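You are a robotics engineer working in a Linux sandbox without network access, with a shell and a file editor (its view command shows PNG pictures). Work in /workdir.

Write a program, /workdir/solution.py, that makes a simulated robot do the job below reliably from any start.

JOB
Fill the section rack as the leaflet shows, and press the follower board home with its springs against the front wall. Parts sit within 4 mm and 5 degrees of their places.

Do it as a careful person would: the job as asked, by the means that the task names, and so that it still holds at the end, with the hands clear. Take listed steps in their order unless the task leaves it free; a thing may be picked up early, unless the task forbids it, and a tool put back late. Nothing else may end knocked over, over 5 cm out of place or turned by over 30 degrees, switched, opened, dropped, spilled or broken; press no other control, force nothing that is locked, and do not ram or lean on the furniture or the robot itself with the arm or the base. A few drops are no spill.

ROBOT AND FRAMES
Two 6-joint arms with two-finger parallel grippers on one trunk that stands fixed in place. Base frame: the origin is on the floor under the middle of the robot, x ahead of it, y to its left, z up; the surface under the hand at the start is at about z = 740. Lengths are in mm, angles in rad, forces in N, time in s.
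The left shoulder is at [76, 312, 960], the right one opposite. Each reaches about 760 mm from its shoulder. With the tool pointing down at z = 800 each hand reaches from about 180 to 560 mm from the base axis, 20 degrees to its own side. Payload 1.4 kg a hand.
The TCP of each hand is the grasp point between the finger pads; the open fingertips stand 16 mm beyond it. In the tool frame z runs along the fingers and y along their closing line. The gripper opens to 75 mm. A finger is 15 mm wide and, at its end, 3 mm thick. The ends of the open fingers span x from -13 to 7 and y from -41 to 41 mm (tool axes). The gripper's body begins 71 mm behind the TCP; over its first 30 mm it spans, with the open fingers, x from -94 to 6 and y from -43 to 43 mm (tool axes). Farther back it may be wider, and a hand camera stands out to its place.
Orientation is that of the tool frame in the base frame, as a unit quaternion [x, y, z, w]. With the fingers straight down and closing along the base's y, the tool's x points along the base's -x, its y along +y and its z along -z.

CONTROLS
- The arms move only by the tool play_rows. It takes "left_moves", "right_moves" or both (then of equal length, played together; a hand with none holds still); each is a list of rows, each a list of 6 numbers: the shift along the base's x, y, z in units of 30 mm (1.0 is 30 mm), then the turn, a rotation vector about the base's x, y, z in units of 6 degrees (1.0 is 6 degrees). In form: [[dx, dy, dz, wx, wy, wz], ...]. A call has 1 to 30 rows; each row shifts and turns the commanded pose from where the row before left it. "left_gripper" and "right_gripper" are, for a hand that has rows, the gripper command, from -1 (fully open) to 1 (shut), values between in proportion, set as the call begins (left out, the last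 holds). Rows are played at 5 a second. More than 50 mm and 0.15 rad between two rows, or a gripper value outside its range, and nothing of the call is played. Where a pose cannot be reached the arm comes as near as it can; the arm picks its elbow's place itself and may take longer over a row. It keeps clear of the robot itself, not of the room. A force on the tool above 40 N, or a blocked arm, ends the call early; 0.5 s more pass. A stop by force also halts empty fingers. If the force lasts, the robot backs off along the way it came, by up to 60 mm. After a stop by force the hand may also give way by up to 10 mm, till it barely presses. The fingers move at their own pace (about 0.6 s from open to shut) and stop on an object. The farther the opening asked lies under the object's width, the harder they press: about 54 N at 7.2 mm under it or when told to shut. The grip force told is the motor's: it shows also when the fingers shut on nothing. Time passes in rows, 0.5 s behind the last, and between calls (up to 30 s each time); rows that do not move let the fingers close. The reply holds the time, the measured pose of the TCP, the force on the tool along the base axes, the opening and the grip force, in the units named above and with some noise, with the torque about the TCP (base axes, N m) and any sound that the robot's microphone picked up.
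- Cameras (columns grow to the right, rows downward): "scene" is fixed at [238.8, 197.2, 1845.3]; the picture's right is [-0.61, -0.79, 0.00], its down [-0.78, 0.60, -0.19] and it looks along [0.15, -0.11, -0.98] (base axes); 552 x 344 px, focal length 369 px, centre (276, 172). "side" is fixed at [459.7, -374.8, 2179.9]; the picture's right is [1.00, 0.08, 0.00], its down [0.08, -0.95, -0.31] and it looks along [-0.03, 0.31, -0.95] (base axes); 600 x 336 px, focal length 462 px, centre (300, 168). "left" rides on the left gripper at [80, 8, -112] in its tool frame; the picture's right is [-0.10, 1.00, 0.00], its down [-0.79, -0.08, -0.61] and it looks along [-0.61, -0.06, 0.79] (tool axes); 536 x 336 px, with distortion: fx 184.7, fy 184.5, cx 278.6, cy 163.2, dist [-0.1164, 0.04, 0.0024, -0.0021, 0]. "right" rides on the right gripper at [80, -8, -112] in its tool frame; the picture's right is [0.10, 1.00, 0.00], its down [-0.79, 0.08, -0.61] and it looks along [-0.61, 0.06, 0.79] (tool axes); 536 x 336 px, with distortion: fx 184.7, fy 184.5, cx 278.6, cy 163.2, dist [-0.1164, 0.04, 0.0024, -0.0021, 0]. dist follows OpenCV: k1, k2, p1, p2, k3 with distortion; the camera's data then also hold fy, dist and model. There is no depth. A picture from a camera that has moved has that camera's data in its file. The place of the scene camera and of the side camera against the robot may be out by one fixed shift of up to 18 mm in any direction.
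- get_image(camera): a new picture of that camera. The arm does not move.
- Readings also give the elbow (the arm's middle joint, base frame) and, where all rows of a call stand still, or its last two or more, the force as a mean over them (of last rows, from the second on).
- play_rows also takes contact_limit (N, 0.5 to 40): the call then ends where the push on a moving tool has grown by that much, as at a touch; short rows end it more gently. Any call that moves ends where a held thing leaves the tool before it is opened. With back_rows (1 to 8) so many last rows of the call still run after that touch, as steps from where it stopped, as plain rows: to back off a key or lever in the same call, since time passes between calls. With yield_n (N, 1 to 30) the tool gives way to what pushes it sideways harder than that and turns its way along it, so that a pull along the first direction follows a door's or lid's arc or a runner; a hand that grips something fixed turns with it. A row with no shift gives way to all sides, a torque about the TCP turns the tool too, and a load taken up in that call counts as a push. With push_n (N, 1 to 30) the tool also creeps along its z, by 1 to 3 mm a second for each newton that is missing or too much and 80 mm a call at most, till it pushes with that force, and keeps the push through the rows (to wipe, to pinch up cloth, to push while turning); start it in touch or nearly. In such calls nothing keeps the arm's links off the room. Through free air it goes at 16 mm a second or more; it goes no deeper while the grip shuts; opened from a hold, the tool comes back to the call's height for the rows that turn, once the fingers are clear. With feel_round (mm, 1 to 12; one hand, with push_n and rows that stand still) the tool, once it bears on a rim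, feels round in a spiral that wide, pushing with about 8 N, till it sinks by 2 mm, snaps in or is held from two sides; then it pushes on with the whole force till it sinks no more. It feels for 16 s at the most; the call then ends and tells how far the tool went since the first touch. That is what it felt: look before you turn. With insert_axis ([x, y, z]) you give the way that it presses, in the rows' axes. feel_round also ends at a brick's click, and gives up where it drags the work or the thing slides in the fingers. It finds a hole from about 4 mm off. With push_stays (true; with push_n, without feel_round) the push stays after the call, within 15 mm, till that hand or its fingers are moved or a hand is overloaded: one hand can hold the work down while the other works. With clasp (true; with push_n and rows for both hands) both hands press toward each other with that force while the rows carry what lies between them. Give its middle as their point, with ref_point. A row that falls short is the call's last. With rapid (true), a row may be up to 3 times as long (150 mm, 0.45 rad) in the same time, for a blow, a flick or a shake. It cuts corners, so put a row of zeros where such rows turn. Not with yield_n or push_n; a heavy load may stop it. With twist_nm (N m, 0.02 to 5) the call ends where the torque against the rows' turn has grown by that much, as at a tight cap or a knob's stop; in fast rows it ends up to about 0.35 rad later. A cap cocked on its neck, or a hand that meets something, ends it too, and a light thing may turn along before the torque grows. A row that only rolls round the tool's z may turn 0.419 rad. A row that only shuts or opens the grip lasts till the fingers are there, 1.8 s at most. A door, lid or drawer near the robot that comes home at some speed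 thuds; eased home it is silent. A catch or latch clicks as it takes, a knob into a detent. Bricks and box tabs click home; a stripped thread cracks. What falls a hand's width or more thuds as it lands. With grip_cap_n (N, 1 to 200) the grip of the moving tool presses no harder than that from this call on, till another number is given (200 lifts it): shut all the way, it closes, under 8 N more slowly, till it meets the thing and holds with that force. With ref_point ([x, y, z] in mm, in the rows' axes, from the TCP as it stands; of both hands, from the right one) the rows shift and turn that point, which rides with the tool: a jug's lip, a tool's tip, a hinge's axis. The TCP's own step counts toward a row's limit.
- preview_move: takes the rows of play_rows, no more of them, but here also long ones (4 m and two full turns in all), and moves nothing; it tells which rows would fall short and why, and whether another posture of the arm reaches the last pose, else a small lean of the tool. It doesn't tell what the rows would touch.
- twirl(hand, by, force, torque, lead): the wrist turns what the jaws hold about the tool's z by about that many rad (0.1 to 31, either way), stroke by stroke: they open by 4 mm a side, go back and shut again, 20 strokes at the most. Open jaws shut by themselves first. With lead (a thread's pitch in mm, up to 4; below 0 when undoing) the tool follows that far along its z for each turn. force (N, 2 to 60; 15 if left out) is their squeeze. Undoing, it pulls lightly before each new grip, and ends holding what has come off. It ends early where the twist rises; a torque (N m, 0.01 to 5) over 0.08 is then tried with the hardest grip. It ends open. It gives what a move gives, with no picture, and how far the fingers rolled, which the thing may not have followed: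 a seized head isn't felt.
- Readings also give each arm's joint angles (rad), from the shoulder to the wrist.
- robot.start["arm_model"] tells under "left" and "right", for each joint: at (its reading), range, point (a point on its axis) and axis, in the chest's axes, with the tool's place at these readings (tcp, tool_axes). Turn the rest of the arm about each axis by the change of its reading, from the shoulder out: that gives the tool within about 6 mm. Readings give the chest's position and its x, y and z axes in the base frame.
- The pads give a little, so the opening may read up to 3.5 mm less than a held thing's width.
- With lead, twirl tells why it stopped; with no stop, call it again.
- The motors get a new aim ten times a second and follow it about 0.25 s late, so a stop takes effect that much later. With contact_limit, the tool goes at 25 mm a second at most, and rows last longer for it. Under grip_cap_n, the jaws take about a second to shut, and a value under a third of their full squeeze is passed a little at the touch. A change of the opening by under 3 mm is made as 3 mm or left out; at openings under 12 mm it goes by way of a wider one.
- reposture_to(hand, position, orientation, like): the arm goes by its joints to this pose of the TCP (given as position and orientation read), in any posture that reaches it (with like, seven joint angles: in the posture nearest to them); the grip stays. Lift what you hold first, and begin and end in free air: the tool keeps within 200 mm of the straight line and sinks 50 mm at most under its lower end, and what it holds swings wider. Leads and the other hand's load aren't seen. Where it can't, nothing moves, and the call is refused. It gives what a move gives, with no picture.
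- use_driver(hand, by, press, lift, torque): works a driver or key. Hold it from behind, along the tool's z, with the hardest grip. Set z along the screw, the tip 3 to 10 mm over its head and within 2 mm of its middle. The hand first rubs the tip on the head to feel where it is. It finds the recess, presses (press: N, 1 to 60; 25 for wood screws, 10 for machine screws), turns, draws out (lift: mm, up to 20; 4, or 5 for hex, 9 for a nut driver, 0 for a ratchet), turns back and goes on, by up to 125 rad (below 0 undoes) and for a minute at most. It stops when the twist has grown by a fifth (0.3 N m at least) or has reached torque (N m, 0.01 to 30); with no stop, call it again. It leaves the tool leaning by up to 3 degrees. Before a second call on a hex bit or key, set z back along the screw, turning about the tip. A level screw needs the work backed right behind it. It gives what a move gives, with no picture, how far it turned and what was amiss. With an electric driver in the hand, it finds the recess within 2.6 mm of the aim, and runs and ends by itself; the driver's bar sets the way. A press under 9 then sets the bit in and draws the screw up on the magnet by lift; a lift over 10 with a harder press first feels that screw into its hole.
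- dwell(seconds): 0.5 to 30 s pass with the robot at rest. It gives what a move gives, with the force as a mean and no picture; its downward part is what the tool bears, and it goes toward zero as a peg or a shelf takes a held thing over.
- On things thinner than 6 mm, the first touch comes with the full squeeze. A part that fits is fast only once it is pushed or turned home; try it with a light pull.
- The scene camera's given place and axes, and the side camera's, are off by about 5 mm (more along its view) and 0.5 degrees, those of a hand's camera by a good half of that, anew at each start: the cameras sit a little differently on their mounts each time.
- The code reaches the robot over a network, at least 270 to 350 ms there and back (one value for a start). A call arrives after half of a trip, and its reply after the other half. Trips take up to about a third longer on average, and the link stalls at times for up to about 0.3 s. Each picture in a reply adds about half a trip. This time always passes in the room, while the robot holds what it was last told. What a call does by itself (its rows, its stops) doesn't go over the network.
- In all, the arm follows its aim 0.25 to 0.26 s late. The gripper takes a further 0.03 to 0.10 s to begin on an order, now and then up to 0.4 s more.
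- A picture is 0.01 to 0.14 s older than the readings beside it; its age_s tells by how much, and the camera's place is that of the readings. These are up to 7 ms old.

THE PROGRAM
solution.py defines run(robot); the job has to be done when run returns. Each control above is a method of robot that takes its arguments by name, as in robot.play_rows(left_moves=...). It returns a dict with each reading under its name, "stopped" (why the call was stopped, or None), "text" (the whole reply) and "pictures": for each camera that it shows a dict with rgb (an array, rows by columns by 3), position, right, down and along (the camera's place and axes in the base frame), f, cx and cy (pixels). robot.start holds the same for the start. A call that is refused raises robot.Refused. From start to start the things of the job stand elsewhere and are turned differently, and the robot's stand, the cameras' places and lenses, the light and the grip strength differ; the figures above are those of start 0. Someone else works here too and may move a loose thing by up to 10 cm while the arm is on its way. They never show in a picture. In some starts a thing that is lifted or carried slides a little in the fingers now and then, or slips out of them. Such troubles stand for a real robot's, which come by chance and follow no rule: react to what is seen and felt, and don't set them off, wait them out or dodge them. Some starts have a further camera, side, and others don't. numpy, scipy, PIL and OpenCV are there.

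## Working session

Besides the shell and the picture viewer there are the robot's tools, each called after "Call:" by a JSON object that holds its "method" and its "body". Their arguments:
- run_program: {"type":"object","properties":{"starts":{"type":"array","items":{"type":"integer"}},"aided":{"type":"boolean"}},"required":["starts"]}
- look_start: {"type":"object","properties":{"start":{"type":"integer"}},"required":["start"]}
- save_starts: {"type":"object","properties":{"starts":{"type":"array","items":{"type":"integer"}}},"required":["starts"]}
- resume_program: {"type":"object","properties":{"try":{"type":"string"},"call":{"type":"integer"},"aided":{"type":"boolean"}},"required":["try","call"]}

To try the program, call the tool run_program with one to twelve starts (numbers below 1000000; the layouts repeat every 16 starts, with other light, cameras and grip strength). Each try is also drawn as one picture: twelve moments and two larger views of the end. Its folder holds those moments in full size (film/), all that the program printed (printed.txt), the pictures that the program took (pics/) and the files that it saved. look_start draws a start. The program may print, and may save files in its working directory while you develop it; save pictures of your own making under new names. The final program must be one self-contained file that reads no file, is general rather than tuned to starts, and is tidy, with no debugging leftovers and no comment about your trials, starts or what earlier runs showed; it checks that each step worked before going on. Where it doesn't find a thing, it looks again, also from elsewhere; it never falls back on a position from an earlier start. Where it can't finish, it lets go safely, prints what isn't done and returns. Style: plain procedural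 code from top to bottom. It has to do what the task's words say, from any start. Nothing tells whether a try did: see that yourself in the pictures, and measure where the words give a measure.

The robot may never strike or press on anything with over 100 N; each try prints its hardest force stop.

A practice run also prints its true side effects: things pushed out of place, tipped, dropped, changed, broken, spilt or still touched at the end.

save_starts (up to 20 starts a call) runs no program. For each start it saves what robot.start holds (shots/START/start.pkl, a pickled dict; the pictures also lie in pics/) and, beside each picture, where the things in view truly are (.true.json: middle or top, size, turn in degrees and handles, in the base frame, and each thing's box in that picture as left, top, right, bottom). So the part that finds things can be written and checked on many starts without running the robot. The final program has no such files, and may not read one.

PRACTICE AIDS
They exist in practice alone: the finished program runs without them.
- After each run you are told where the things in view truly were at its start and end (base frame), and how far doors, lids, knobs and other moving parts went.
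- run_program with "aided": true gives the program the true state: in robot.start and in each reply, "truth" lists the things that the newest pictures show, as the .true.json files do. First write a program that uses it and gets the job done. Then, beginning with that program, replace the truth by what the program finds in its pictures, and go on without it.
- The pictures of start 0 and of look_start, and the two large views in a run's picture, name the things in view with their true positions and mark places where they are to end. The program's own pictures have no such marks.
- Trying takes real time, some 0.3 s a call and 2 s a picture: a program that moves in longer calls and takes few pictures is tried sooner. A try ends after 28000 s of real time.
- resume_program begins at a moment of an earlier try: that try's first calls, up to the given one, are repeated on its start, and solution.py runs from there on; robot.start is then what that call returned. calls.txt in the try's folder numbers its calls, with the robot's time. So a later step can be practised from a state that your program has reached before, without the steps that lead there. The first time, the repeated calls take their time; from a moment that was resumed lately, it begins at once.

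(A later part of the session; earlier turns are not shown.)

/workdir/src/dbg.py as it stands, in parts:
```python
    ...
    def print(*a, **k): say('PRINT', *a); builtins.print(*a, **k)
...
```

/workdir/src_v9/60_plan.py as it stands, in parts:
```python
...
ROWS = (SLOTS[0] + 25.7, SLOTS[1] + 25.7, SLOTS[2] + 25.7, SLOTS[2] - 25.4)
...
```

```bash
cd /workdir; cp solution.py solution_base052.py; ls runs/052_start171 runs/052_start171/film; cat runs/052_start171/printed.txt | head; head -c 600 runs/052_start171/calls.txt; grep -rl "at the end" runs/052_start171 | head
```

```text
runs/052_start171:
calls.txt
film
film.png
pics
printed.txt
solution.py

runs/052_start171/film:
00_0s.png
01_60s.png
02_99s.png
03_205s.png
04_306s.png
05_473s.png
06_649s.png
07_944s.png
08_1110s.png
09_1375s.png
10_1611s.png
11_1900s.png
Taking a fresh look, since the left arm stopped short: stopped in row 18 (left hand): the held thing left the tool; the commanded pose is now the measured one.
Taking a fresh look, since the left arm stopped short: stopped in row 5 (left hand): the held thing left the tool; the commanded pose is now the measured one.
1 3.7 s play_rows
2 4.8 s reposture_to
3 10.4 s play_rows
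4 11.4 s reposture_to
5 13.2 s play_rows
6 15.9 s play_rows
7 16.3 s get_image
8 21.3 s play_rows
9 21.6 s get_image
10 25.5 s play_rows
11 25.8 s get_image
12 29.5 s play_rows
13 29.8 s get_image
14 34.4 s play_rows
15 34.8 s get_image
16 39.4 s play_rows
17 39.7 s get_image
18 45.2 s play_rows
19 45.5 s get_image
20 50.1 s play_rows
21 50.5 s get_image
22 54.3 s play_rows
23 54.7 s get_image
24 59.6 s play_rows
25 61.5 s play_rows
26 64.2 s play_rows
27 64.5 s get_image
28 69.6 s play_rows
29 69.9 s get_image
30 73.7 s play_rows
31 74runs/052_start171/solution.py
```

View /workdir/runs/052_start171/film.png

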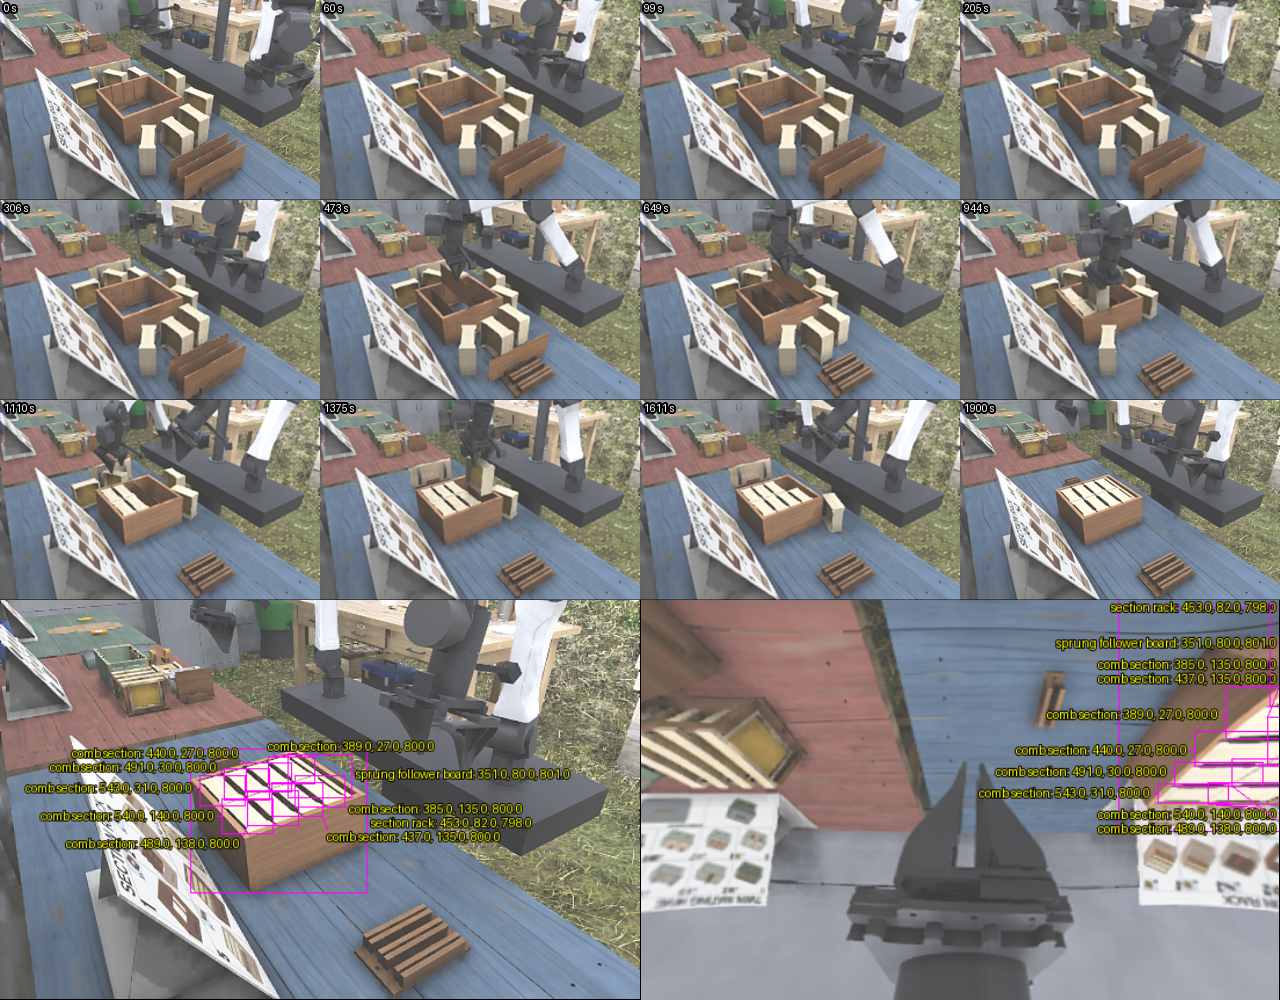

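```bash
cd /workdir; cat > chk.py <<'E'
# usage: lines "start rack x y yaw | seps ... | secs ... | fol"; each thing x y z yaw
import sys, numpy as np
SL=(62.4,11,-40.4); ROWS=(88.1,36.7,-14.7,-65.8)
want={'sep':[(0,y,800) for y in SL],'sec':[(x,y,800) for y in ROWS for x in(-54.3,54.3)],'fol':[(0,-102,800)]}
for l in sys.stdin:
    if not l.strip(): continue
    p=l.split('|'); n,rx,ry,ra=map(float,p[0].split()); a=np.radians(ra); R=np.array([[np.cos(a),np.sin(a)],[-np.sin(a),np.cos(a)]])
    out=[]
    for k,s in zip(want,p[1:]):
        T=np.array(s.replace(',',' ').split(),float).reshape(-1,4); P=np.c_[(T[:,:2]-[rx,ry])@R.T,T[:,2]]
        D=np.linalg.norm(P[:,None]-np.array(want[k]),axis=2); assert len(T)==len(want[k]) and len(set(D.argmin(1)))==len(T),(n,k)
        per=360 if k=='fol' else 180
        out.append('%s %.1f mm %.0f deg'%(k,D.min(1).max(),np.abs((T[:,3]-ra+per/2)%per-per/2).max()))
    print(int(n),'; '.join(out))
E
python3 chk.py <<'E'
166 402 150 -86|413 151 800 94,362 148 800 -86,465 154 800 -87|391 95 800 94,333 201 800 -87,486 211 800 94,340 92 800 -86,493 102 800 93,441 98 800 -86,436 208 800 94,383 204 800 -86|300 144 801 -86
167 408 54 -94|419 53 800 -94,470 49 800 -94,368 56 800 -94|397 109 800 86,339 4 800 -93,500 103 800 87,389 1 800 86,493 -7 800 86,442 -2 800 -94,344 113 800 -93,448 106 800 86|306 60 801 -93
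168 373 -30 171|372 -41 800 -9,363 -92 800 -9,380 10 800 -9|428 -23 800 -9,313 -58 800 -9,420 -75 800 -9,305 -109 800 -9,321 -7 800 -9,413 -125 800 -9,329 45 800 -9,436 26 800 -9|388 71 801 171
169 400 103 -96|360 108 800 -96,462 96 800 -96,411 101 800 -96|391 160 800 -96,339 164 800 -96,442 154 800 -96,380 51 800 -96,493 149 800 84,329 56 800 -96,481 40 800 84,431 45 800 -96|299 114 801 -96
170 378 -17 -86|390 -15 800 -86,441 -11 800 -86,338 -21 800 -86|308 33 800 94,316 -75 800 -86,412 41 800 -86,420 -68 800 94,462 44 800 94,471 -64 800 94,359 37 800 94,369 -71 800 95|277 -24 801 -86
171 453 82 -88|516 83 800 -88,465 82 800 -88,413 80 800 -88|491 30 800 92,437 135 800 92,540 140 800 92,440 27 800 92,489 138 800 92,543 31 800 -89,389 27 800 -88,385 135 800 -89|351 80 801 -89
172 405 -63 -85|467 -58 800 -85,416 -63 800 -85,365 -67 800 -85|336 -14 800 -85,344 -122 800 95,395 -118 800 -86,446 -114 800 -85,386 -9 800 95,489 -2 800 -85,437 -6 800 -85,498 -110 800 94|304 -71 801 -85
173 357 -5 -87|317 -8 800 -87,420 0 800 -87,369 -5 800 -87|288 46 800 93,295 -63 800 -87,443 54 800 94,449 -54 800 93,391 52 800 94,398 -57 800 -87,340 49 800 93,346 -60 800 93|256 -11 801 -87
174 400 -49 -92|463 -52 800 -92,411 -50 800 -92,360 -47 800 -92|333 -101 800 88,438 5 800 -92,337 8 800 88,487 -106 800 -92,491 3 800 -92,435 -105 800 88,387 6 800 -92,384 -103 800 -92|298 -45 801 -92
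175 432 117 -94|392 121 800 -94,443 116 800 -94,495 112 800 -94|371 177 800 85,363 69 800 -95,474 168 800 -94,421 172 800 86,516 56 800 -94,414 64 800 -94,525 165 800 86,465 60 800 -95|331 125 801 -94
E
```

```text
166 sep 0.9 mm 1 deg; sec 1.7 mm 1 deg; fol 1.5 mm 0 deg
167 sep 0.9 mm 0 deg; sec 2.2 mm 1 deg; fol 1.5 mm 1 deg
168 sep 0.7 mm 0 deg; sec 1.7 mm 0 deg; fol 1.4 mm 0 deg
169 sep 0.9 mm 0 deg; sec 1.5 mm 0 deg; fol 1.1 mm 0 deg
170 sep 1.8 mm 0 deg; sec 2.2 mm 1 deg; fol 1.3 mm 0 deg
171 sep 1.3 mm 0 deg; sec 1.6 mm 1 deg; fol 1.9 mm 1 deg
172 sep 1.0 mm 0 deg; sec 1.4 mm 1 deg; fol 1.5 mm 0 deg
173 sep 1.9 mm 0 deg; sec 1.5 mm 1 deg; fol 1.5 mm 0 deg
174 sep 1.0 mm 0 deg; sec 1.3 mm 0 deg; fol 1.1 mm 0 deg
175 sep 1.2 mm 0 deg; sec 1.7 mm 1 deg; fol 1.5 mm 0 deg
```

```bash
cd /workdir; grep -nE "DROP|TROUBLE|odd|stock|STATE|VERDICT|PRINT|!!" runs/051_start161/out.txt | cut -c1-260 | tail -45; echo; sed -n '/DROP/,$p' runs/051_start161/out.txt | tail -60 | head -40 | cut -c1-220
```

```text
32:STATE s4 t 350.3 calls 125
45:STATE s5 t 464.1 calls 175
59:STATE s6 t 564.0 calls 218
71:STATE s7 t 654.4 calls 256
76:DROP at [442.3, 124.8, 997.1]
77:TROUBLE the left arm stopped short: test drop in run>work>fill_rack>insert>travel>follow>play
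78:PRINT Taking a fresh look, since the left arm stopped short: test drop.
79:STATE s8 t 688.2 calls 269
80:stock 54 views rac(377,61,-89) sec(302,-144,106) sec(408,-154,79) sec(492,-124,92) sec(478,340,98) sec(561,338,88) sec(584,-117,89) fol(482,-256,-179)
83:STATE s9 t 1055.5 calls 393
84:   odd: [([411.0, 76.0, 800.0], 83, [740.0, 860.0])] found 12
86:STATE s10 t 1100.9 calls 400
98:STATE s11 t 1193.0 calls 436
122:PRINT Taking a fresh look, since the section does not go in.
123:STATE s12 t 1350.2 calls 510
124:stock 9 views rac(377,61,-89) sec(408,-154,79) sec(492,-124,92) sec(18,-2,-179) sec(562,338,87) sec(585,-118,89) fol(482,-256,-180)
127:STATE s13 t 1415.9 calls 535
128:   odd: [([322.0, 380.0, 955.0], 4, [897.0, 1013.0]), ([411.0, 77.0, 800.0], 83, [740.0, 860.0])] found 12
134:STATE s14 t 1465.5 calls 556
158:PRINT Taking a fresh look, since the section does not go in.
159:STATE s15 t 1616.3 calls 624
160:stock 9 views rac(378,61,-89) sec(408,-154,79) sec(492,-124,92) sec(17,0,-179) sec(563,338,87) sec(585,-118,89) fol(482,-256,-180)
163:STATE s16 t 1681.7 calls 649
164:   odd: [([321.0, 380.0, 959.0], 4, [901.0, 1017.0]), ([411.0, 79.0, 799.0], 84, [740.0, 859.0])] found 12
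170:STATE s17 t 1733.6 calls 671
194:PRINT Taking a fresh look, since the section does not go in.
195:STATE s18 t 1889.1 calls 738
196:stock 9 views rac(377,61,-89) sec(408,-154,79) sec(492,-124,92) sec(17,-1,-179) sec(563,338,87) sec(585,-118,89) fol(481,-255,-180)
199:STATE s19 t 1954.4 calls 763
200:   odd: [([322.0, 379.0, 959.0], 4, [901.0, 1017.0]), ([411.0, 79.0, 799.0], 84, [740.0, 859.0])] found 12
206:STATE s20 t 2004.7 calls 784
211:  !! play_rows None ["left joints allow a turn about the tool's z of: [1.745, -2.443]", 'heard: thud'] [array([ 16.,  13.,  70.,  80.,  82., -13.])]
212:DROP at [390.0, 191.1, 1066.8]
213:TROUBLE the left arm stopped short: test drop in run>work>fill_rack>insert>travel>follow>play
214:PRINT Taking a fresh look, since the left arm stopped short: test drop.
215:STATE s21 t 2041.3 calls 796
216:stock 52 views rac(377,62,-89) sec(492,-124,92) sec(408,-153,79) sec(584,-117,89) sec(574,335,97) fol(482,-255,-179)
219:STATE s22 t 2397.2 calls 916
220:   odd: [([460.0, 295.0, 764.0], 90, [740.0, 788.0]), ([411.0, 79.0, 799.0], 84, [740.0, 859.0])] found 11
222:STATE s23 t 2442.3 calls 923
246:PRINT Taking a fresh look, since the section does not go in.
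247:STATE s24 t 2596.3 calls 995
252:STATE s25 t 2641.0 calls 1013
253:PRINT Not done: still to go in: section, section, section, section, section, section, follower.
254:VERDICT [371.9  84.   90. ] [1, 0, 1, 1, 1, 31, 52, 61, 94, 108, 129, 372]

STATE s18 t 1889.1 calls 738
stock 9 views rac(377,61,-89) sec(408,-154,79) sec(492,-124,92) sec(17,-1,-179) sec(563,338,87) sec(585,-118,89) fol(481,-255,-180)
   l dq [ 0.2  0.7  0.3 -1.1  1.7 -0.9] sag [0.4 0.2 0. ] base [-0.1  0.7  0.6  0.  -0.  -0. ] mount [-2.1  3.3 -4.1] [ 0.2  0.2 -0.2]
   r dq [ 0.4  1.4 -0.  -2.6  0.4 -0. ] sag [ 0.4 -0.1  0.2] base [-3.7  1.7  1.6  0.  -0.   0. ] mount [-2.5 -0.9  4.6] [-0.   0.1  0.1]
STATE s19 t 1954.4 calls 763
   odd: [([322.0, 379.0, 959.0], 4, [901.0, 1017.0]), ([411.0, 79.0, 799.0], 84, [740.0, 859.0])] found 12
  100 set_down  78 c [-273.8   98.6  184.7] z 129.1..132.4 rot [ 1.7 -0.9  9. ] T [-273.   97.  186.] tilt 2 foot 130 R 373 57 -90
  101 set_down  74 c [-272.5  103.1   63.9] z 9.4..10.3 rot [ 0.3 -0.3  8.8] T [-272.  102.   65.] tilt 0 foot 11 R 373 57 -90
      let go c [-272.2   98.3   53.2] z -1.5..0.0 rot [-1.3 -0.3  8.9] open 55
  102 set_down  84 c [-270.6   97.8   52.6] z -1.5..-1.3 rot [ 0.  -0.1 10. ] T [-271.   97.   54.] tilt 0 foot 0 R 373 57 -90
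  103 seat_part 81/78/78 c [51.7 88.2 58.8] z 4.6..5.0 rot [ 0.3 -0.   0.2] T [54. 89. 60.] tilt 0 foot 6 R 373 57 -90
STATE s20 t 2004.7 calls 784
-- section 8 at [472. 333.] left cost 0.2 G [  0.2   0.  105.5] [180.  10. 180.] -> [-54.  37.] 0 t 2004.7
  104 grab      85 c [-270.1   97.2   52.7] z -1.4..-1.2 rot [ 0.  -0.1 10.1] T [-271.   97.   54.] tilt 0 foot 0 R 373 57 -90
      grip 37.2
  105 lift      86 c [-271.1   98.5   79.2] z 24.5..26.0 rot [ 0.4  0.6 10. ] T [-271.   99.   81.] tilt 0 foot 26 R 373 57 -90
  !! play_rows None ["left joints allow a turn about the tool's z of: [1.745, -2.443]", 'heard: thud'] [array([ 16.,  13.,  70.,  80.,  82., -13.])]
DROP at [390.0, 191.1, 1066.8]
TROUBLE the left arm stopped short: test drop in run>work>fill_rack>insert>travel>follow>play
PRINT Taking a fresh look, since the left arm stopped short: test drop.
STATE s21 t 2041.3 calls 796
stock 52 views rac(377,62,-89) sec(492,-124,92) sec(408,-153,79) sec(584,-117,89) sec(574,335,97) fol(482,-255,-179)
   l dq [ 0.2  0.7  0.5 -1.1  1.7 -0.9] sag [ 0.4  0.5 -0. ] base [ 0.3  0.5  0.9 -0.  -0.  -0. ] mount [-2.   3.4 -4. ] [ 0.2  0.2 -0.2]
   r dq [ 0.5  1.4 -0.  -2.6  0.4 -0. ] sag [0.4 0.1 0.1] base [-3.5  1.5  1.9  0.  -0.   0. ] mount [-2.5 -0.8  4.7] [-0.   0.1  0.1]
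STATE s22 t 2397.2 calls 916
   odd: [([460.0, 295.0, 764.0], 90, [740.0, 788.0]), ([411.0, 79.0, 799.0], 84, [740.0, 859.0])] found 11
  106 seat_part 81/79/77 c [51.1 88.3 58.8] z 4.6..5.0 rot [ 0.3 -0.  -0.2] T [54. 89. 60.] tilt 0 foot 6 R 373 57 -90
STATE s23 t 2442.3 calls 923
-- section 9 at [574. 335.] left cost 0.9 G [ -0.5  -0.2 103.9] [ -0.9  10.  174.9] -> [-54.  37.] 180 t 2442.3
  107 grab      89 c [-271.4  202.6   53.4] z -0.7..-0.4 rot [ 0.2 -0.1  7.7] T [-272.  201.   54.] tilt 0 foot 0 R 373 57 -90
      grip 36.8
  108 lift      92 c [-268.4  200.2   73.1] z 18.5..19.8 rot [-0.8 -0.4  7.4] T [-272.  199.   73.] tilt 1 foot 19 R 373 57 -90
  109 insert    84/71 c [-57.8  34.7 191.8] z 132.7..143.4 rot [-0.7 -5.4  0.1] T [-59.  35. 193.] tilt 5 foot 135 R 373 57 -90
  110 line_up   83/73 c [-57.9  36.2 179.4] z 120.4..130.8 rot [ 0.9 -5.1 -0.2] T [-59.  36. 180.] tilt 5 foot 121 R 373 57 -90
      lined     c [-55.6  34.8 179.4] z 120.0..131.2 rot [ 0.6 -5.7  0. ] q3 84
  111 enter_rim 83/61 c [-46.9  34.3 165.9] z 109.9..114.1 rot [-0.1 -2.2 -0.6] T [-48.  34. 167.] tilt 2 foot 111 R 373 57 -90
  112 line_up   83/65 c [-57.   35.9 179.6] z 120.9..130.7 rot [ 0.9 -4.8 -0.1] T [-57.  36. 180.] tilt 5 foot 121 R 373 57 -90
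      lined     c [-55.6  35.4 179.7] z 120.5..131.3 rot [ 0.6 -5.5 -0.6] q3 84
  113 enter_rim 83/66 c [-47.5  32.9 166.1] z 109.8..114.4 rot [ 0.1 -2.4 -0.1] T [-48.  33. 167.] tilt 2 foot 111 R 373 57 -90
  114 line_up   84/64 c [-57.   34.8 180. ] z 121.5..130.8 rot [ 0.9 -4.5 -0.2] T [-57.  35. 181.] tilt 5 foot 122 R 373 57 -90
```

```bash
cd /workdir; sed -n '/DROP\|left the tool/,$p' runs/051_start158/out.txt | grep -vE "^   [lr] dq|lined|line_up|enter_" | cut -c1-250 | tail -70
```

```text
-- tipped section 9 at [271. 275.] left cost 3.8 G [-43.8  -0.  109.3] [  -0.  -45. -180.] -> [279. 218.] -76 t 1472.7
   76 grab      76 c [-321.8 -137.1   53.3] z -0.8..-0.6 rot [-0.  -0.1 -2.6] 
      grip 47.0
   77 lift      85 c [-320.4 -133.9   77.4] z 22.7..131.5 rot [ 3.2 89.7 -1.7] T [-319.4 -136.2   77. ] tilt 91 foot 22 R 400 -49 -92
   78 set_down  79 c [-266.4 -127.3  183.4] z 128.9..129.8 rot [-0.3  0.3 15.8] T [-266.7 -128.4  183. ] tilt 179 foot 129 R 400 -49 -92
   79 set_down  84 c [-266.9 -127.5   66.8] z 12.7..12.8 rot [-0.   0.  16.3] T [-267.7 -128.4   66. ] tilt 180 foot 12 R 400 -49 -92
      let go c [-262.4 -131.    55.7] z -0.7..4.3 rot [-3.7 -1.5 16.3] open 64
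   80 set_down  84 c [-262.9 -134.2   53.3] z -0.8..-0.5 rot [-0.  -0.1 12.8] T [-264.4 -135.3   54. ] tilt 180 foot 0 R 400 -49 -92
-- section 9 at [271. 216.] right cost 1.5 G [ -0.5   0.  105.6] [ -0.  30. 180.] -> [ 54. -15.] 0 t 1538.3
   81 grab      84 c [-264.1 -133.9   53.3] z -0.8..-0.5 rot [-0.  -0.1 12.5] T [-264.4 -135.3   54. ] tilt 180 foot 0 R 400 -49 -92
      grip 37.2
   82 lift      81 c [-262.6 -132.9   78.5] z 24.1..24.9 rot [-0.3 -0.3 12.3] T [-263.5 -133.3   79. ] tilt 180 foot 25 R 400 -49 -92
   83 insert    85/65 c [ 53.4 -17.9 192.4] z 133.1..144.2 rot [-0.9 -5.5 -0.1] T [ 52.7 -18.2 193. ] tilt 175 foot 134 R 400 -49 -92
      let go c [ 54.  -15.6  71.8] z 17.7..17.9 rot [-0.  -0.1 -0.1] open 49
   87 seat_part 78/79/85 c [ 52.5 -15.9  58.1] z 3.3..4.9 rot [-0.1 -0.8 -0.3] T [ 53.6 -15.1  60. ] tilt 180 foot 6 R 400 -49 -92
STATE s20 t 1626.8 calls 673
-- lying section 12 at [ 585. -311.] right cost 6.7 G [52.5  7.4 49.9] [  90.   36. -180.] -> [ 354. -340.] -154 t 1638.7
   88 grab      82 c [252.7 198.1  24.2] z -0.3..0.7 rot [ 0.1  0.4 -1.4] 
      grip 2.2
TROUBLE the section is not where it should be in run>work>fill_rack>fetch>pick_up>move>lift>look
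   89 lift      17 c [252.2 196.7  49.3] z 25.2..73.7 rot [90.1 -1.1 -1.4] T [250.2 197.9  49. ] tilt 90 foot 24 R 400 -49 -92
PRINT Taking a fresh look, since the section is not where it should be.
STATE s21 t 1662.1 calls 686
stock 9 views rac(395,-52,-92) fol(419,-415,180) lyi(473,-283,111) sec(-36,-52,90)
STATE s22 t 1728.3 calls 711
   odd: [([322.0, -429.0, 987.0], 112, [944.0, 1030.0]), ([469.0, -284.0, 764.0], 90, [740.0, 788.0])] found 13
   90 set_down  70 c [291.6 -31.6 178.1] z 123.1..125.0 rot [ -1.1  -0.1 -62.7] T [290.3 -32.9 178. ] tilt 179 foot 123 R 400 -49 -92
  !! play_rows stopped in row 12 (right hand): the arm was blocked; the commanded pose is now the measured one ["right joints allow a turn about the tool's z of: [3.84, -0.524]", 'the right forearm leant on something, up to 16 N', 'stops so far: 1', 
TROUBLE the right arm stopped short: stopped in row 12 (right hand): the arm was blocked; the commanded pose is now the measured one in run>work>put_back>set_down>follow>play
PRINT Taking a fresh look, since the right arm stopped short: stopped in row 12 (right hand): the arm was blocked; the commanded pose is now the measured one.
STATE s23 t 1743.4 calls 717
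stock 9 views rac(395,-53,-92) fol(419,-415,180) lyi(473,-283,111) sec(-37,-52,90)
STATE s24 t 1806.3 calls 742
   odd: [([322.0, -431.0, 987.0], 113, [943.0, 1031.0]), ([469.0, -284.0, 764.0], 90, [740.0, 788.0])] found 13
   91 set_down  62 c [288.9 -34.2 178.1] z 121.2..127.3 rot [ -4.2   0.5 -61.8] T [288.4 -34.  178. ] tilt 174 foot 120 R 400 -49 -92
  !! play_rows stopped in row 12 (right hand): the arm was blocked; the commanded pose is now the measured one ["right joints allow a turn about the tool's z of: [3.665, -0.698]", 'the right forearm leant on something, up to 28 N', 'stops so far: 2',
TROUBLE the right arm stopped short: stopped in row 12 (right hand): the arm was blocked; the commanded pose is now the measured one in run>work>put_back>set_down>follow>play
PRINT Taking a fresh look, since the right arm stopped short: stopped in row 12 (right hand): the arm was blocked; the commanded pose is now the measured one.
STATE s25 t 1822.0 calls 748
stock 9 views rac(395,-53,-92) fol(419,-415,180) lyi(473,-283,111) sec(-39,-52,90)
STATE s26 t 1885.9 calls 773
   odd: [([324.0, -430.0, 984.0], 108, [943.0, 1024.0]), ([469.0, -284.0, 764.0], 90, [740.0, 788.0])] found 13
   92 set_down  69 c [290.7 -32.7 180.7] z 125.1..128.5 rot [ -2.9   1.1 -62.3] T [289.3 -32.9 181. ] tilt 177 foot 125 R 400 -49 -92
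  !! play_rows stopped in row 11 (right hand): the arm was blocked; the commanded pose is now the measured one ["right joints allow a turn about the tool's z of: [3.665, -0.698]", 'the right forearm leant on something, up to 22 N', 'stops so far: 3',
TROUBLE the right arm stopped short: stopped in row 11 (right hand): the arm was blocked; the commanded pose is now the measured one in run>work>put_back>set_down>follow>play
PRINT Taking a fresh look, since the right arm stopped short: stopped in row 11 (right hand): the arm was blocked; the commanded pose is now the measured one.
STATE s27 t 1901.2 calls 779
stock 9 views rac(396,-53,-92) fol(419,-414,180) lyi(473,-283,111) sec(-41,-52,90)
STATE s28 t 1964.2 calls 804
   odd: [([326.0, -430.0, 988.0], 107, [948.0, 1028.0]), ([469.0, -284.0, 764.0], 90, [740.0, 788.0])] found 13
   93 set_down  70 c [291.6 -32.2 181.2] z 126.4..128.1 rot [ -1.1   0.1 -62.8] T [290.3 -32.9 181. ] tilt 179 foot 126 R 400 -49 -92
  !! play_rows stopped in row 11 (right hand): the arm was blocked; the commanded pose is now the measured one ["right joints allow a turn about the tool's z of: [3.665, -0.698]", 'the right forearm leant on something, up to 27 N', 'stops so far: 4',
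TROUBLE the right arm stopped short: stopped in row 11 (right hand): the arm was blocked; the commanded pose is now the measured one in run>work>put_back>set_down>follow>play
PRINT Taking a fresh look, since the right arm stopped short: stopped in row 11 (right hand): the arm was blocked; the commanded pose is now the measured one.
STATE s29 t 1979.4 calls 810
   94 set_down  78 c [290.1 -31.5 177.4] z 120.6..126.5 rot [ -4.1   0.7 -62.2] T [288.3 -33.  177. ] tilt 176 foot 121 R 400 -49 -92
  !! play_rows stopped in row 10 (right hand): the arm was blocked; the commanded pose is now the measured one ["right joints allow a turn about the tool's z of: [3.665, -0.698]", 'the right forearm leant on something, up to 22 N', 'stops so far: 5',
TROUBLE the right arm stopped short: stopped in row 10 (right hand): the arm was blocked; the commanded pose is now the measured one in run>put_back>set_down>follow>play
PRINT The hands are not clear yet, since the right arm stopped short: stopped in row 10 (right hand): the arm was blocked; the commanded pose is now the measured one.
STATE s30 t 2008.0 calls 820
   95 set_down  77 c [289.8 -30.7 180.9] z 126.0..127.8 rot [ -1.2   0.2 -62.1] T [287.3 -33.  181. ] tilt 179 foot 126 R 400 -49 -92
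  !! play_rows stopped in row 10 (right hand): the arm was blocked; the commanded pose is now the measured one ["right joints allow a turn about the tool's z of: [3.665, -0.698]", 'the right forearm leant on something, up to 20 N', 'stops so far: 6',
TROUBLE the right arm stopped short: stopped in row 10 (right hand): the arm was blocked; the commanded pose is now the measured one in run>put_back>set_down>follow>play
PRINT The hands are not clear yet, since the right arm stopped short: stopped in row 10 (right hand): the arm was blocked; the commanded pose is now the measured one.
  !! play_rows stopped in row 21 (right hand): the arm was blocked (forearm on something outside); the commanded pose is now the measured one ["right joints allow a turn about the tool's z of: [3.665, -0.698]", 'the right forearm leant on something, 
      let go c [280.5 -15.9 101.4] z 40.9..54.7 rot [  1.7   6.9 -62.3] open 75
STATE s31 t 2052.0 calls 834
STATE s32 t 2068.3 calls 840
PRINT Not done: still to go in: section, section, follower.
VERDICT [382.9   0.   88. ] [1, 2, 1, 2, 2, 2, 2, 2, 1, 53, 51, 383]
```

View /workdir/runs/051_start158/film.png

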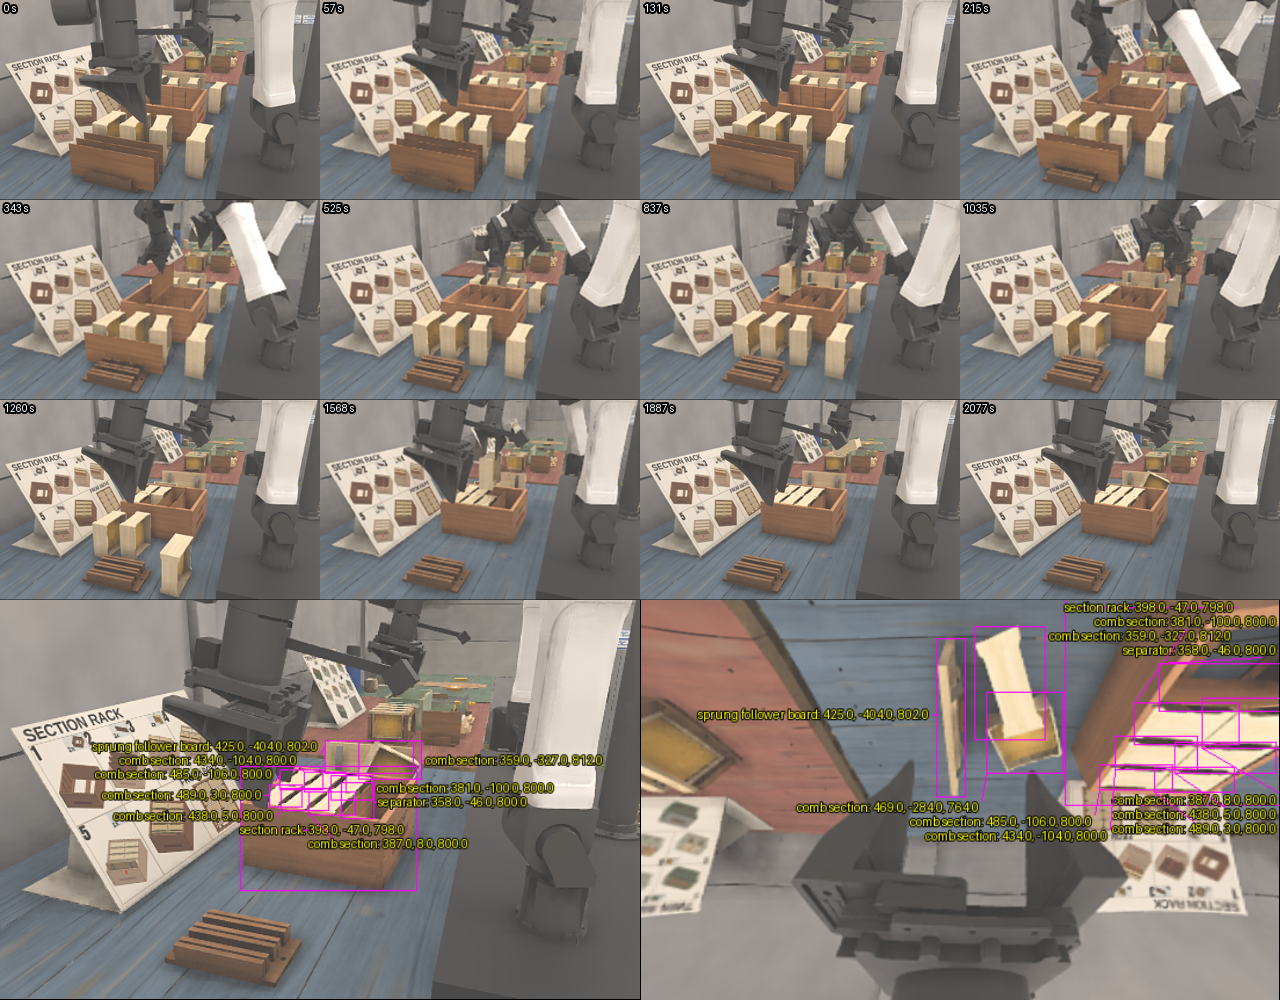

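```bash
cd /workdir; for s in 157 160 165; do echo "=== $s"; sed -n '/DROP\|left the tool/,$p' runs/051_start$s/out.txt | grep -vE "^   [lr] dq|lined|line_up|enter_|seat_part|let go|insert |PRINT" | cut -c1-230 | tail -42; done
```

```text
=== 157
-- section 10 at [520. 242.] left cost 0.0 G [  0.    0.  105.5] [180.   0. 180.] -> [-54. -15.] 0 t 2051.9
   81 grab      86 c [-225.6  179.    53.7] z -0.5..-0.1 rot [ 0.3 -0.1 -2.3] T [-228.   179.3   54. ] tilt 0 foot 0 R 358 -3 -86
      grip 36.7
   82 lift      79 c [-229.   177.4   75.7] z 21.2..22.1 rot [-0.2 -0.4 -2.2] T [-228.2  177.3   76. ] tilt 0 foot 22 R 358 -3 -86
STATE s26 t 2143.6 calls 826
-- section 8 at [ 247. -206.] right cost 0.5 G [ -0.5   0.2 103.9] [   0.9   10.  -174.9] -> [ 54. -15.] 0 t 2154.3
   88 grab      83 c [ 197.8 -128.    53.6] z -0.5..-0.2 rot [ 0.1 -0.1  3.6] T [ 196.6 -127.    54. ] tilt 0 foot 0 R 358 -3 -86
      grip 36.6
   89 lift      84 c [ 198.  -126.1   80.9] z 26.0..27.9 rot [ 0.9 -0.6  3.7] T [ 196.8 -125.    81. ] tilt 1 foot 26 R 358 -3 -86
STATE s27 t 2245.1 calls 864
-- section 9 at [ 510. -243.] right cost 0.0 G [ -0.1   0.  105.5] [ -0.   5. 180.] -> [ 54. -66.] 0 t 2245.1
   95 grab      86 c [254.8 129.4  53.9] z -0.3..-0.0 rot [  0.3  -0.  -13.1] T [253.7 130.6  54. ] tilt 0 foot 0 R 358 -3 -86
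      grip 36.7
   96 lift      90 c [255.6 130.   79.7] z 25.2..26.3 rot [  0.3  -0.5 -12.8] T [253.8 131.6  80. ] tilt 0 foot 26 R 358 -3 -86
STATE s28 t 2337.0 calls 901
TROUBLE a section is missing or cannot be stood up in run>work>fill_rack>fetch>pick_up
STATE s29 t 2337.0 calls 901
stock 52 views rac(359,1,-85) fol(430,-357,-179)
STATE s30 t 2700.6 calls 1022
   odd: [([567.0, 30.0, 764.0], 90, [740.0, 788.0])] found 12
STATE s31 t 2745.8 calls 1029
TROUBLE a section is missing or cannot be stood up in run>work>fill_rack>fetch>pick_up
STATE s32 t 2745.8 calls 1029
stock 53 views rac(359,1,-85) fol(430,-357,-179) lea(498,-32,100)
STATE s33 t 3106.7 calls 1151
   odd: [([567.0, 30.0, 764.0], 90, [740.0, 788.0])] found 13
TROUBLE a section lies on the rack and cannot be taken in run>work>clear_rack
STATE s34 t 3106.7 calls 1152
stock 53 views rac(359,1,-85) fol(430,-357,-179)
STATE s35 t 3487.9 calls 1274
   odd: [([567.0, 30.0, 764.0], 90, [740.0, 788.0])] found 12
STATE s36 t 3532.8 calls 1281
TROUBLE a section is missing or cannot be stood up in run>work>fill_rack>fetch>pick_up
STATE s37 t 3532.8 calls 1281
stock 53 views rac(359,1,-85) fol(430,-357,-179)
STATE s38 t 3892.5 calls 1403
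   odd: [([567.0, 30.0, 764.0], 90, [740.0, 788.0])] found 12
STATE s39 t 3937.5 calls 1410
TROUBLE a section is missing or cannot be stood up in run>work>fill_rack>fetch>pick_up
STATE s40 t 3937.5 calls 1410
STATE s41 t 3952.0 calls 1414
VERDICT [383.1   0.   86. ] [1, 1, 1, 1, 1, 2, 1, 1, 1, 52, 5, 383]
=== 160
-- lying section 12 at [349. 143.] left cost 5.6 G [52.5  8.7 48.9] [ 90.  42. 180.] -> [316. 398.] 16 t 785.2
   36 grab      68 c [-54.2 104.  139.2] z 86.6..154.4 rot [38.8 -0.  -0.3] 
      grip 2.2
   37 lift      72 c [-54.4 103.2 163.7] z 111.3..149.6 rot [-52.   -0.6   0.6] T [-55.4 104.  164. ] tilt 51 foot 111 R 409 29 2
   38 set_down  64 c [-81.2 374.5 183.1] z 128.9..129.2 rot [-0.  -0.1 14.7] T [-83.  374.1 183. ] tilt 0 foot 129 R 409 29 2
   39 set_down  73 c [-76.4 374.   69.2] z 14.0..16.4 rot [-0.5 -1.1 13.7] T [-78.1 372.   70. ] tilt 2 foot 14 R 409 29 2
   40 set_down  67 c [-86.3 377.3  53.4] z -0.7..-0.5 rot [-0.  -0.1 14.9] T [-88.  374.3  54. ] tilt 0 foot 0 R 409 29 2
STATE s9 t 843.4 calls 327
-- section 7 at [299. 290.] left cost 0.0 G [  0.    0.  105.5] [180.   0. 180.] -> [-54.  88.] 0 t 843.4
   42 grab      81 c [-99.5 266.   53.5] z -0.6..-0.4 rot [  0.   -0.1 -70.4] T [-100.8  264.7   54. ] tilt 0 foot 0 R 409 29 2
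      grip 37.0
   43 lift      76 c [-99.2 267.1  81. ] z 26.3..27.6 rot [ -0.1  -0.7 -70.6] T [-100.8  264.7   81. ] tilt 0 foot 27 R 409 29 2
STATE s10 t 919.7 calls 358
-- section 8 at [509. 277.] left cost 0.6 G [ -7.2   0.  105.5] [180.  15. 180.] -> [54. 88.] 0 t 919.7
   49 grab      74 c [114.2 245.2  53.7] z -0.5..-0.2 rot [  0.1  -0.2 -76.5] T [113.6 243.2  54. ] tilt 0 foot 0 R 409 29 2
      grip 37.0
   50 lift      88 c [110.2 245.6  75.5] z 20.2..22.8 rot [ -0.2   1.5 -76.6] T [110.6 244.3  76. ] tilt 1 foot 21 R 409 29 2
STATE s11 t 999.3 calls 391
-- section 12 at [309. 401.] left cost 0.2 G [  0.1   0.  105.5] [180.   5. 180.] -> [-54.  37.] 0 t 1006.1
   56 grab      82 c [-87.2 375.1  53.1] z -1.0..-0.8 rot [ 0.1 -0.  15.3] T [-88.  374.3  54. ] tilt 0 foot 0 R 409 29 2
      grip 37.0
   57 lift      87 c [-88.5 373.6  79.7] z 24.9..26.5 rot [ 0.5 -0.6 15. ] T [-90.  374.4  81. ] tilt 0 foot 26 R 409 29 2
DROP at [344.5, 49.8, 963.2]
STATE s12 t 1047.7 calls 411
stock 53 views rac(407,27,2) sec(401,-180,91) sec(293,-201,79) sec(495,-176,99) sec(644,-179,98) sec(625,239,113) fol(472,-313,180)
STATE s13 t 1412.5 calls 533
   odd: [([354.0, 82.0, 876.0], 61, [829.0, 924.0])] found 12
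STATE s14 t 1458.1 calls 540
stock 54 views rac(407,27,2) sec(401,-180,91) sec(293,-201,79) sec(495,-176,99) sec(644,-179,98) sec(625,239,114) fol(472,-313,180)
STATE s15 t 1826.3 calls 664
   odd: [([354.0, 82.0, 876.0], 61, [829.0, 924.0])] found 12
STATE s16 t 1871.9 calls 671
stock 54 views rac(407,27,2) sec(401,-180,91) sec(293,-201,79) sec(495,-176,99) sec(644,-179,99) sec(625,239,114) fol(472,-313,180)
STATE s17 t 2240.4 calls 795
   odd: [([354.0, 82.0, 876.0], 61, [829.0, 924.0])] found 12
STATE s18 t 2286.1 calls 802
stock 54 views rac(407,27,2) sec(401,-180,91) sec(293,-201,79) sec(495,-176,99) sec(644,-179,98) sec(625,239,113) fol(472,-313,180)
STATE s19 t 2656.6 calls 926
   odd: [([354.0, 82.0, 876.0], 61, [829.0, 924.0])] found 12
STATE s20 t 2702.4 calls 933
STATE s21 t 2720.5 calls 937
VERDICT [239.4  61.   82. ] [0, 1, 1, 2, 1, 50, 52, 102, 103, 143, 142, 239]
=== 165
   74 lift      87 c [-245.9 -141.2   80.2] z 26.0..26.4 rot [-0.1  0.2 -5.1] T [-246. -140.   80.] tilt 0 foot 26 R 360 40 -90
STATE s18 t 2029.2 calls 767
-- lying section 11 at [507. 478.] left cost 5.0 G [-52.5  -9.9  47.7] [ -90.   48. -180.] -> [387. 537.] -144 t 2037.1
   80 grab      51 c [-437.1  153.6   24.5] z -2.5..3.6 rot [ -2.4  -1.2 -84.2] 
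      grip 2.1
   81 lift      67 c [-442.1  151.9   44. ] z 18.2..71.7 rot [-74.7  64.3 -66.8] T [-440.  151.   45.] tilt 90 foot 18 R 360 40 -90
   82 set_down  76 c [-495.2   28.3  181.5] z 125.3..129.9 rot [  0.6  -2.4 -54.1] T [-493.   28.  181.] tilt 2 foot 126 R 360 40 -90
   83 set_down  82 c [-498.8   30.8   63.1] z 8.6..9.5 rot [ -0.6   0.5 -54.6] T [-497.   31.   64.] tilt 1 foot 9 R 360 40 -90
   84 set_down  67 c [-496.6   32.5   52.4] z -1.8..-1.5 rot [  0.   -0.1 -53. ] T [-495.   32.   54.] tilt 0 foot 0 R 360 40 -90
-- section 11 at [387. 534.] left cost 0.0 G [  0.    0.  105.5] [ -0.   0. 180.] -> [-54. -66.] 180 t 2107.0
   85 grab      86 c [-496.9   31.6   52.3] z -1.8..-1.5 rot [  0.   -0.1 -53.1] T [-495.   32.   54.] tilt 0 foot 0 R 360 40 -90
      grip 36.6
   86 lift      85 c [-495.8   31.3   75.9] z 21.6..22.3 rot [ -0.4  -0.1 -53.3] T [-493.   31.   78.] tilt 0 foot 23 R 360 40 -90
STATE s19 t 2187.7 calls 833
TROUBLE a section is missing or cannot be stood up in run>work>fill_rack>fetch>pick_up
STATE s20 t 2187.7 calls 833
stock 52 views rac(355,37,-90) fol(370,-313,-180)
STATE s21 t 2545.7 calls 954
   odd: [([537.0, 74.0, 801.0], 150, [739.0, 862.0])] found 12
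STATE s22 t 2590.6 calls 961
TROUBLE a section is missing or cannot be stood up in run>work>fill_rack>fetch>pick_up
STATE s23 t 2590.6 calls 961
stock 53 views rac(355,38,-90) fol(370,-313,-180)
STATE s24 t 2946.7 calls 1083
   odd: [([537.0, 74.0, 801.0], 150, [739.0, 862.0])] found 12
STATE s25 t 2991.5 calls 1090
TROUBLE a section is missing or cannot be stood up in run>work>fill_rack>fetch>pick_up
STATE s26 t 2991.5 calls 1090
stock 52 views rac(355,38,-90) fol(370,-313,-180)
STATE s27 t 3344.9 calls 1210
   odd: [([537.0, 74.0, 801.0], 150, [739.0, 862.0])] found 12
STATE s28 t 3389.8 calls 1217
TROUBLE a section is missing or cannot be stood up in run>work>fill_rack>fetch>pick_up
STATE s29 t 3389.8 calls 1217
stock 53 views rac(355,37,-90) fol(370,-313,-180)
STATE s30 t 3746.0 calls 1339
   odd: [([537.0, 74.0, 801.0], 150, [739.0, 862.0])] found 12
STATE s31 t 3790.9 calls 1346
TROUBLE a section is missing or cannot be stood up in run>work>fill_rack>fetch>pick_up
STATE s32 t 3790.9 calls 1346
STATE s33 t 3805.2 calls 1350
VERDICT [363.4   0.   90. ] [1, 0, 1, 1, 1, 1, 1, 0, 1, 6, 52, 363]
```

```bash
cd /workdir; grep -lE "left the tool|slipped out" runs/0[3-5]*/out.txt runs/0[3-5]*/printed.txt 2>/dev/null | xargs -n1 dirname | sort -u | while read d; do echo "$d: $(cat $d/out.txt $d/printed.txt 2>/dev/null | grep -E '^TROUBLE.*(left the tool|slipped out)' | sed 's/; the commanded pose is now the measured one//; s/TROUBLE //; s/run>work>//' | cut -c1-170 | tr '\n' '|') $(grep -h VERDICT $d/out.txt 2>/dev/null| cut -c1-30)"; done; ls runs | sed 's/_.*//' | uniq -c | tail -22 | tr '\n' ' '
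```

```text
runs/039_start96: the left arm stopped short: stopped in row 5 (left hand): the held thing left the tool in fill_rack>insert>enter_separator>dip>follow>play| 
runs/041_start112: the left arm stopped short: stopped in row 16 (left hand): the held thing left the tool in fill_rack>insert>travel>follow>play| VERDICT [226.8  87.   77. ] [1
runs/041_start113: the right arm stopped short: stopped in row 24 (right hand): the held thing left the tool in bring_rack_near>move>set_down>travel>follow>play| VERDICT [1.8 0.  0. ] [1, 1, 1
runs/041_start120: the left arm stopped short: stopped in row 6 (left hand): the held thing left the tool in fill_rack>fetch>lift>go_through>follow>play|the left arm stopped short: stopped in row 6 (left hand): the held thing left the tool in fill_rack>insert>travel>follow>play|the left arm stopped short: stopped in row 8 (left hand): the held thing left the tool in put_back>set_down>settle>go_through>follow>play| VERDICT [1.7 0.  1. ] [1, 1, 1
runs/043_start116: the left arm stopped short: stopped in row 10 (left hand): the held thing left the tool in clear_hands>park>travel>follow>play| VERDICT [2. 0. 1.] [0, 1, 0, 2
runs/043_start118: the left arm stopped short: stopped in row 9 (left hand): the held thing left the tool in put_back>set_down>settle>go_through>follow>play| VERDICT [354.2   0.   89. ] [1
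runs/043_start131: the right arm stopped short: stopped in row 6 (right hand): the held thing left the tool in fill_rack>fetch>pick_up>lift>go_through>follow>play|the right arm stopped short: stopped in row 6 (right hand): the held thing left the tool in fill_rack>insert>travel>follow>play|the left arm stopped short: stopped in row 6 (left hand): the held thing left the tool in fill_rack>fetch>pick_up>lift>go_through>follow>play|the right arm stopped short: stopped in row 6 (right hand): the held thing left the tool in fill_rack>fetch>pick_up>lift>go_through>follow>play|the right arm stopped short: stopped in row 12 (right hand): the held thing left the tool in fill_rack>fetch>pick_up>move>set_down>follow>play| VERDICT [1.6 0.  1. ] [2, 1, 1
runs/043_start132: the right arm stopped short: stopped in row 29 (right hand): the held thing left the tool in fill_rack>fetch>pick_up>move>set_down>travel>follow>play| VERDICT [359.1   0.   89. ] [1
runs/044_start140:  VERDICT [402.2   0.   86. ] [0
runs/044_start142: the right arm stopped short: stopped in row 9 (right hand): the held thing left the tool in fill_rack>insert>travel>follow>play| VERDICT [406.9  90.   88. ] [2
runs/049_start120: the right arm stopped short: stopped in row 9 (right hand): the held thing left the tool in fill_rack>insert>travel>follow>play| VERDICT [1.6 0.  1. ] [1, 1, 1
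runs/050_start144: the left arm stopped short: stopped in row 6 (left hand): the held thing left the tool in fill_rack>fetch>pick_up>lift>go_through>follow>play| VERDICT [1.2 0.  1. ] [0, 1, 0
runs/051_start156: the left arm stopped short: stopped in row 12 (left hand): the held thing left the tool in fill_rack>insert>travel>follow>play| VERDICT [1.7 0.  0. ] [1, 1, 1
runs/051_start158: the right arm stopped short: stopped in row 15 (right hand): the held thing left the tool in fill_rack>insert>travel>follow>play| VERDICT [382.9   0.   88. ] [1
runs/052_start171:  
      1 031       1 032       1 033       1 034       1 035       1 036       1 037       1 038       4 039       1 040      12 041       1 042      12 043       8 044       1 045       1 046       1 047       1 048       8 049      12 050      10 051      10 052 
```

```bash
cd /workdir; ls runs/052_start171/pics | wc -l; ls runs/052_start171/pics | head -5; cat mont.py; awk '{print $1,$2,$4}' runs/052_start171/calls.txt | awk 'NR>1{ if ($3=="reposture_to") print }' | tr '\n' ';'
```

```text
480
000_left.json
000_left.png
000_right.json
000_right.png
000_scene.json
import sys,cv2,numpy as np
def mont(files,out,cols=2,scale=1.0,labels=True):
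    ims=[cv2.imread(f) if isinstance(f,str) else f for f in files]
    ims=[cv2.resize(i,None,fx=scale,fy=scale,interpolation=cv2.INTER_CUBIC) for i in ims]
    H=max(i.shape[0] for i in ims);W=max(i.shape[1] for i in ims)
    rows=(len(ims)+cols-1)//cols
    M=np.zeros((rows*H,cols*W,3),np.uint8)
    for k,i in enumerate(ims):
        r,c=divmod(k,cols);M[r*H:r*H+i.shape[0],c*W:c*W+i.shape[1]]=i
        if labels and isinstance(files[k],str):
            cv2.putText(M,files[k][-34:],(c*W+3,r*H+12),0,0.45,(0,255,255),1)
    cv2.imwrite(out,M)
if __name__=='__main__':
    mont(sys.argv[4:],sys.argv[1],int(sys.argv[2]),float(sys.argv[3]))
2 4.8 reposture_to;4 11.4 reposture_to;58 174.8 reposture_to;60 181.8 reposture_to;631 1490.8 reposture_to;633 1497.2 reposture_to;798 1882.7 reposture_to;801 1892.8 reposture_to;803 1896.5 reposture_to;805 1900.2 reposture_to;
```

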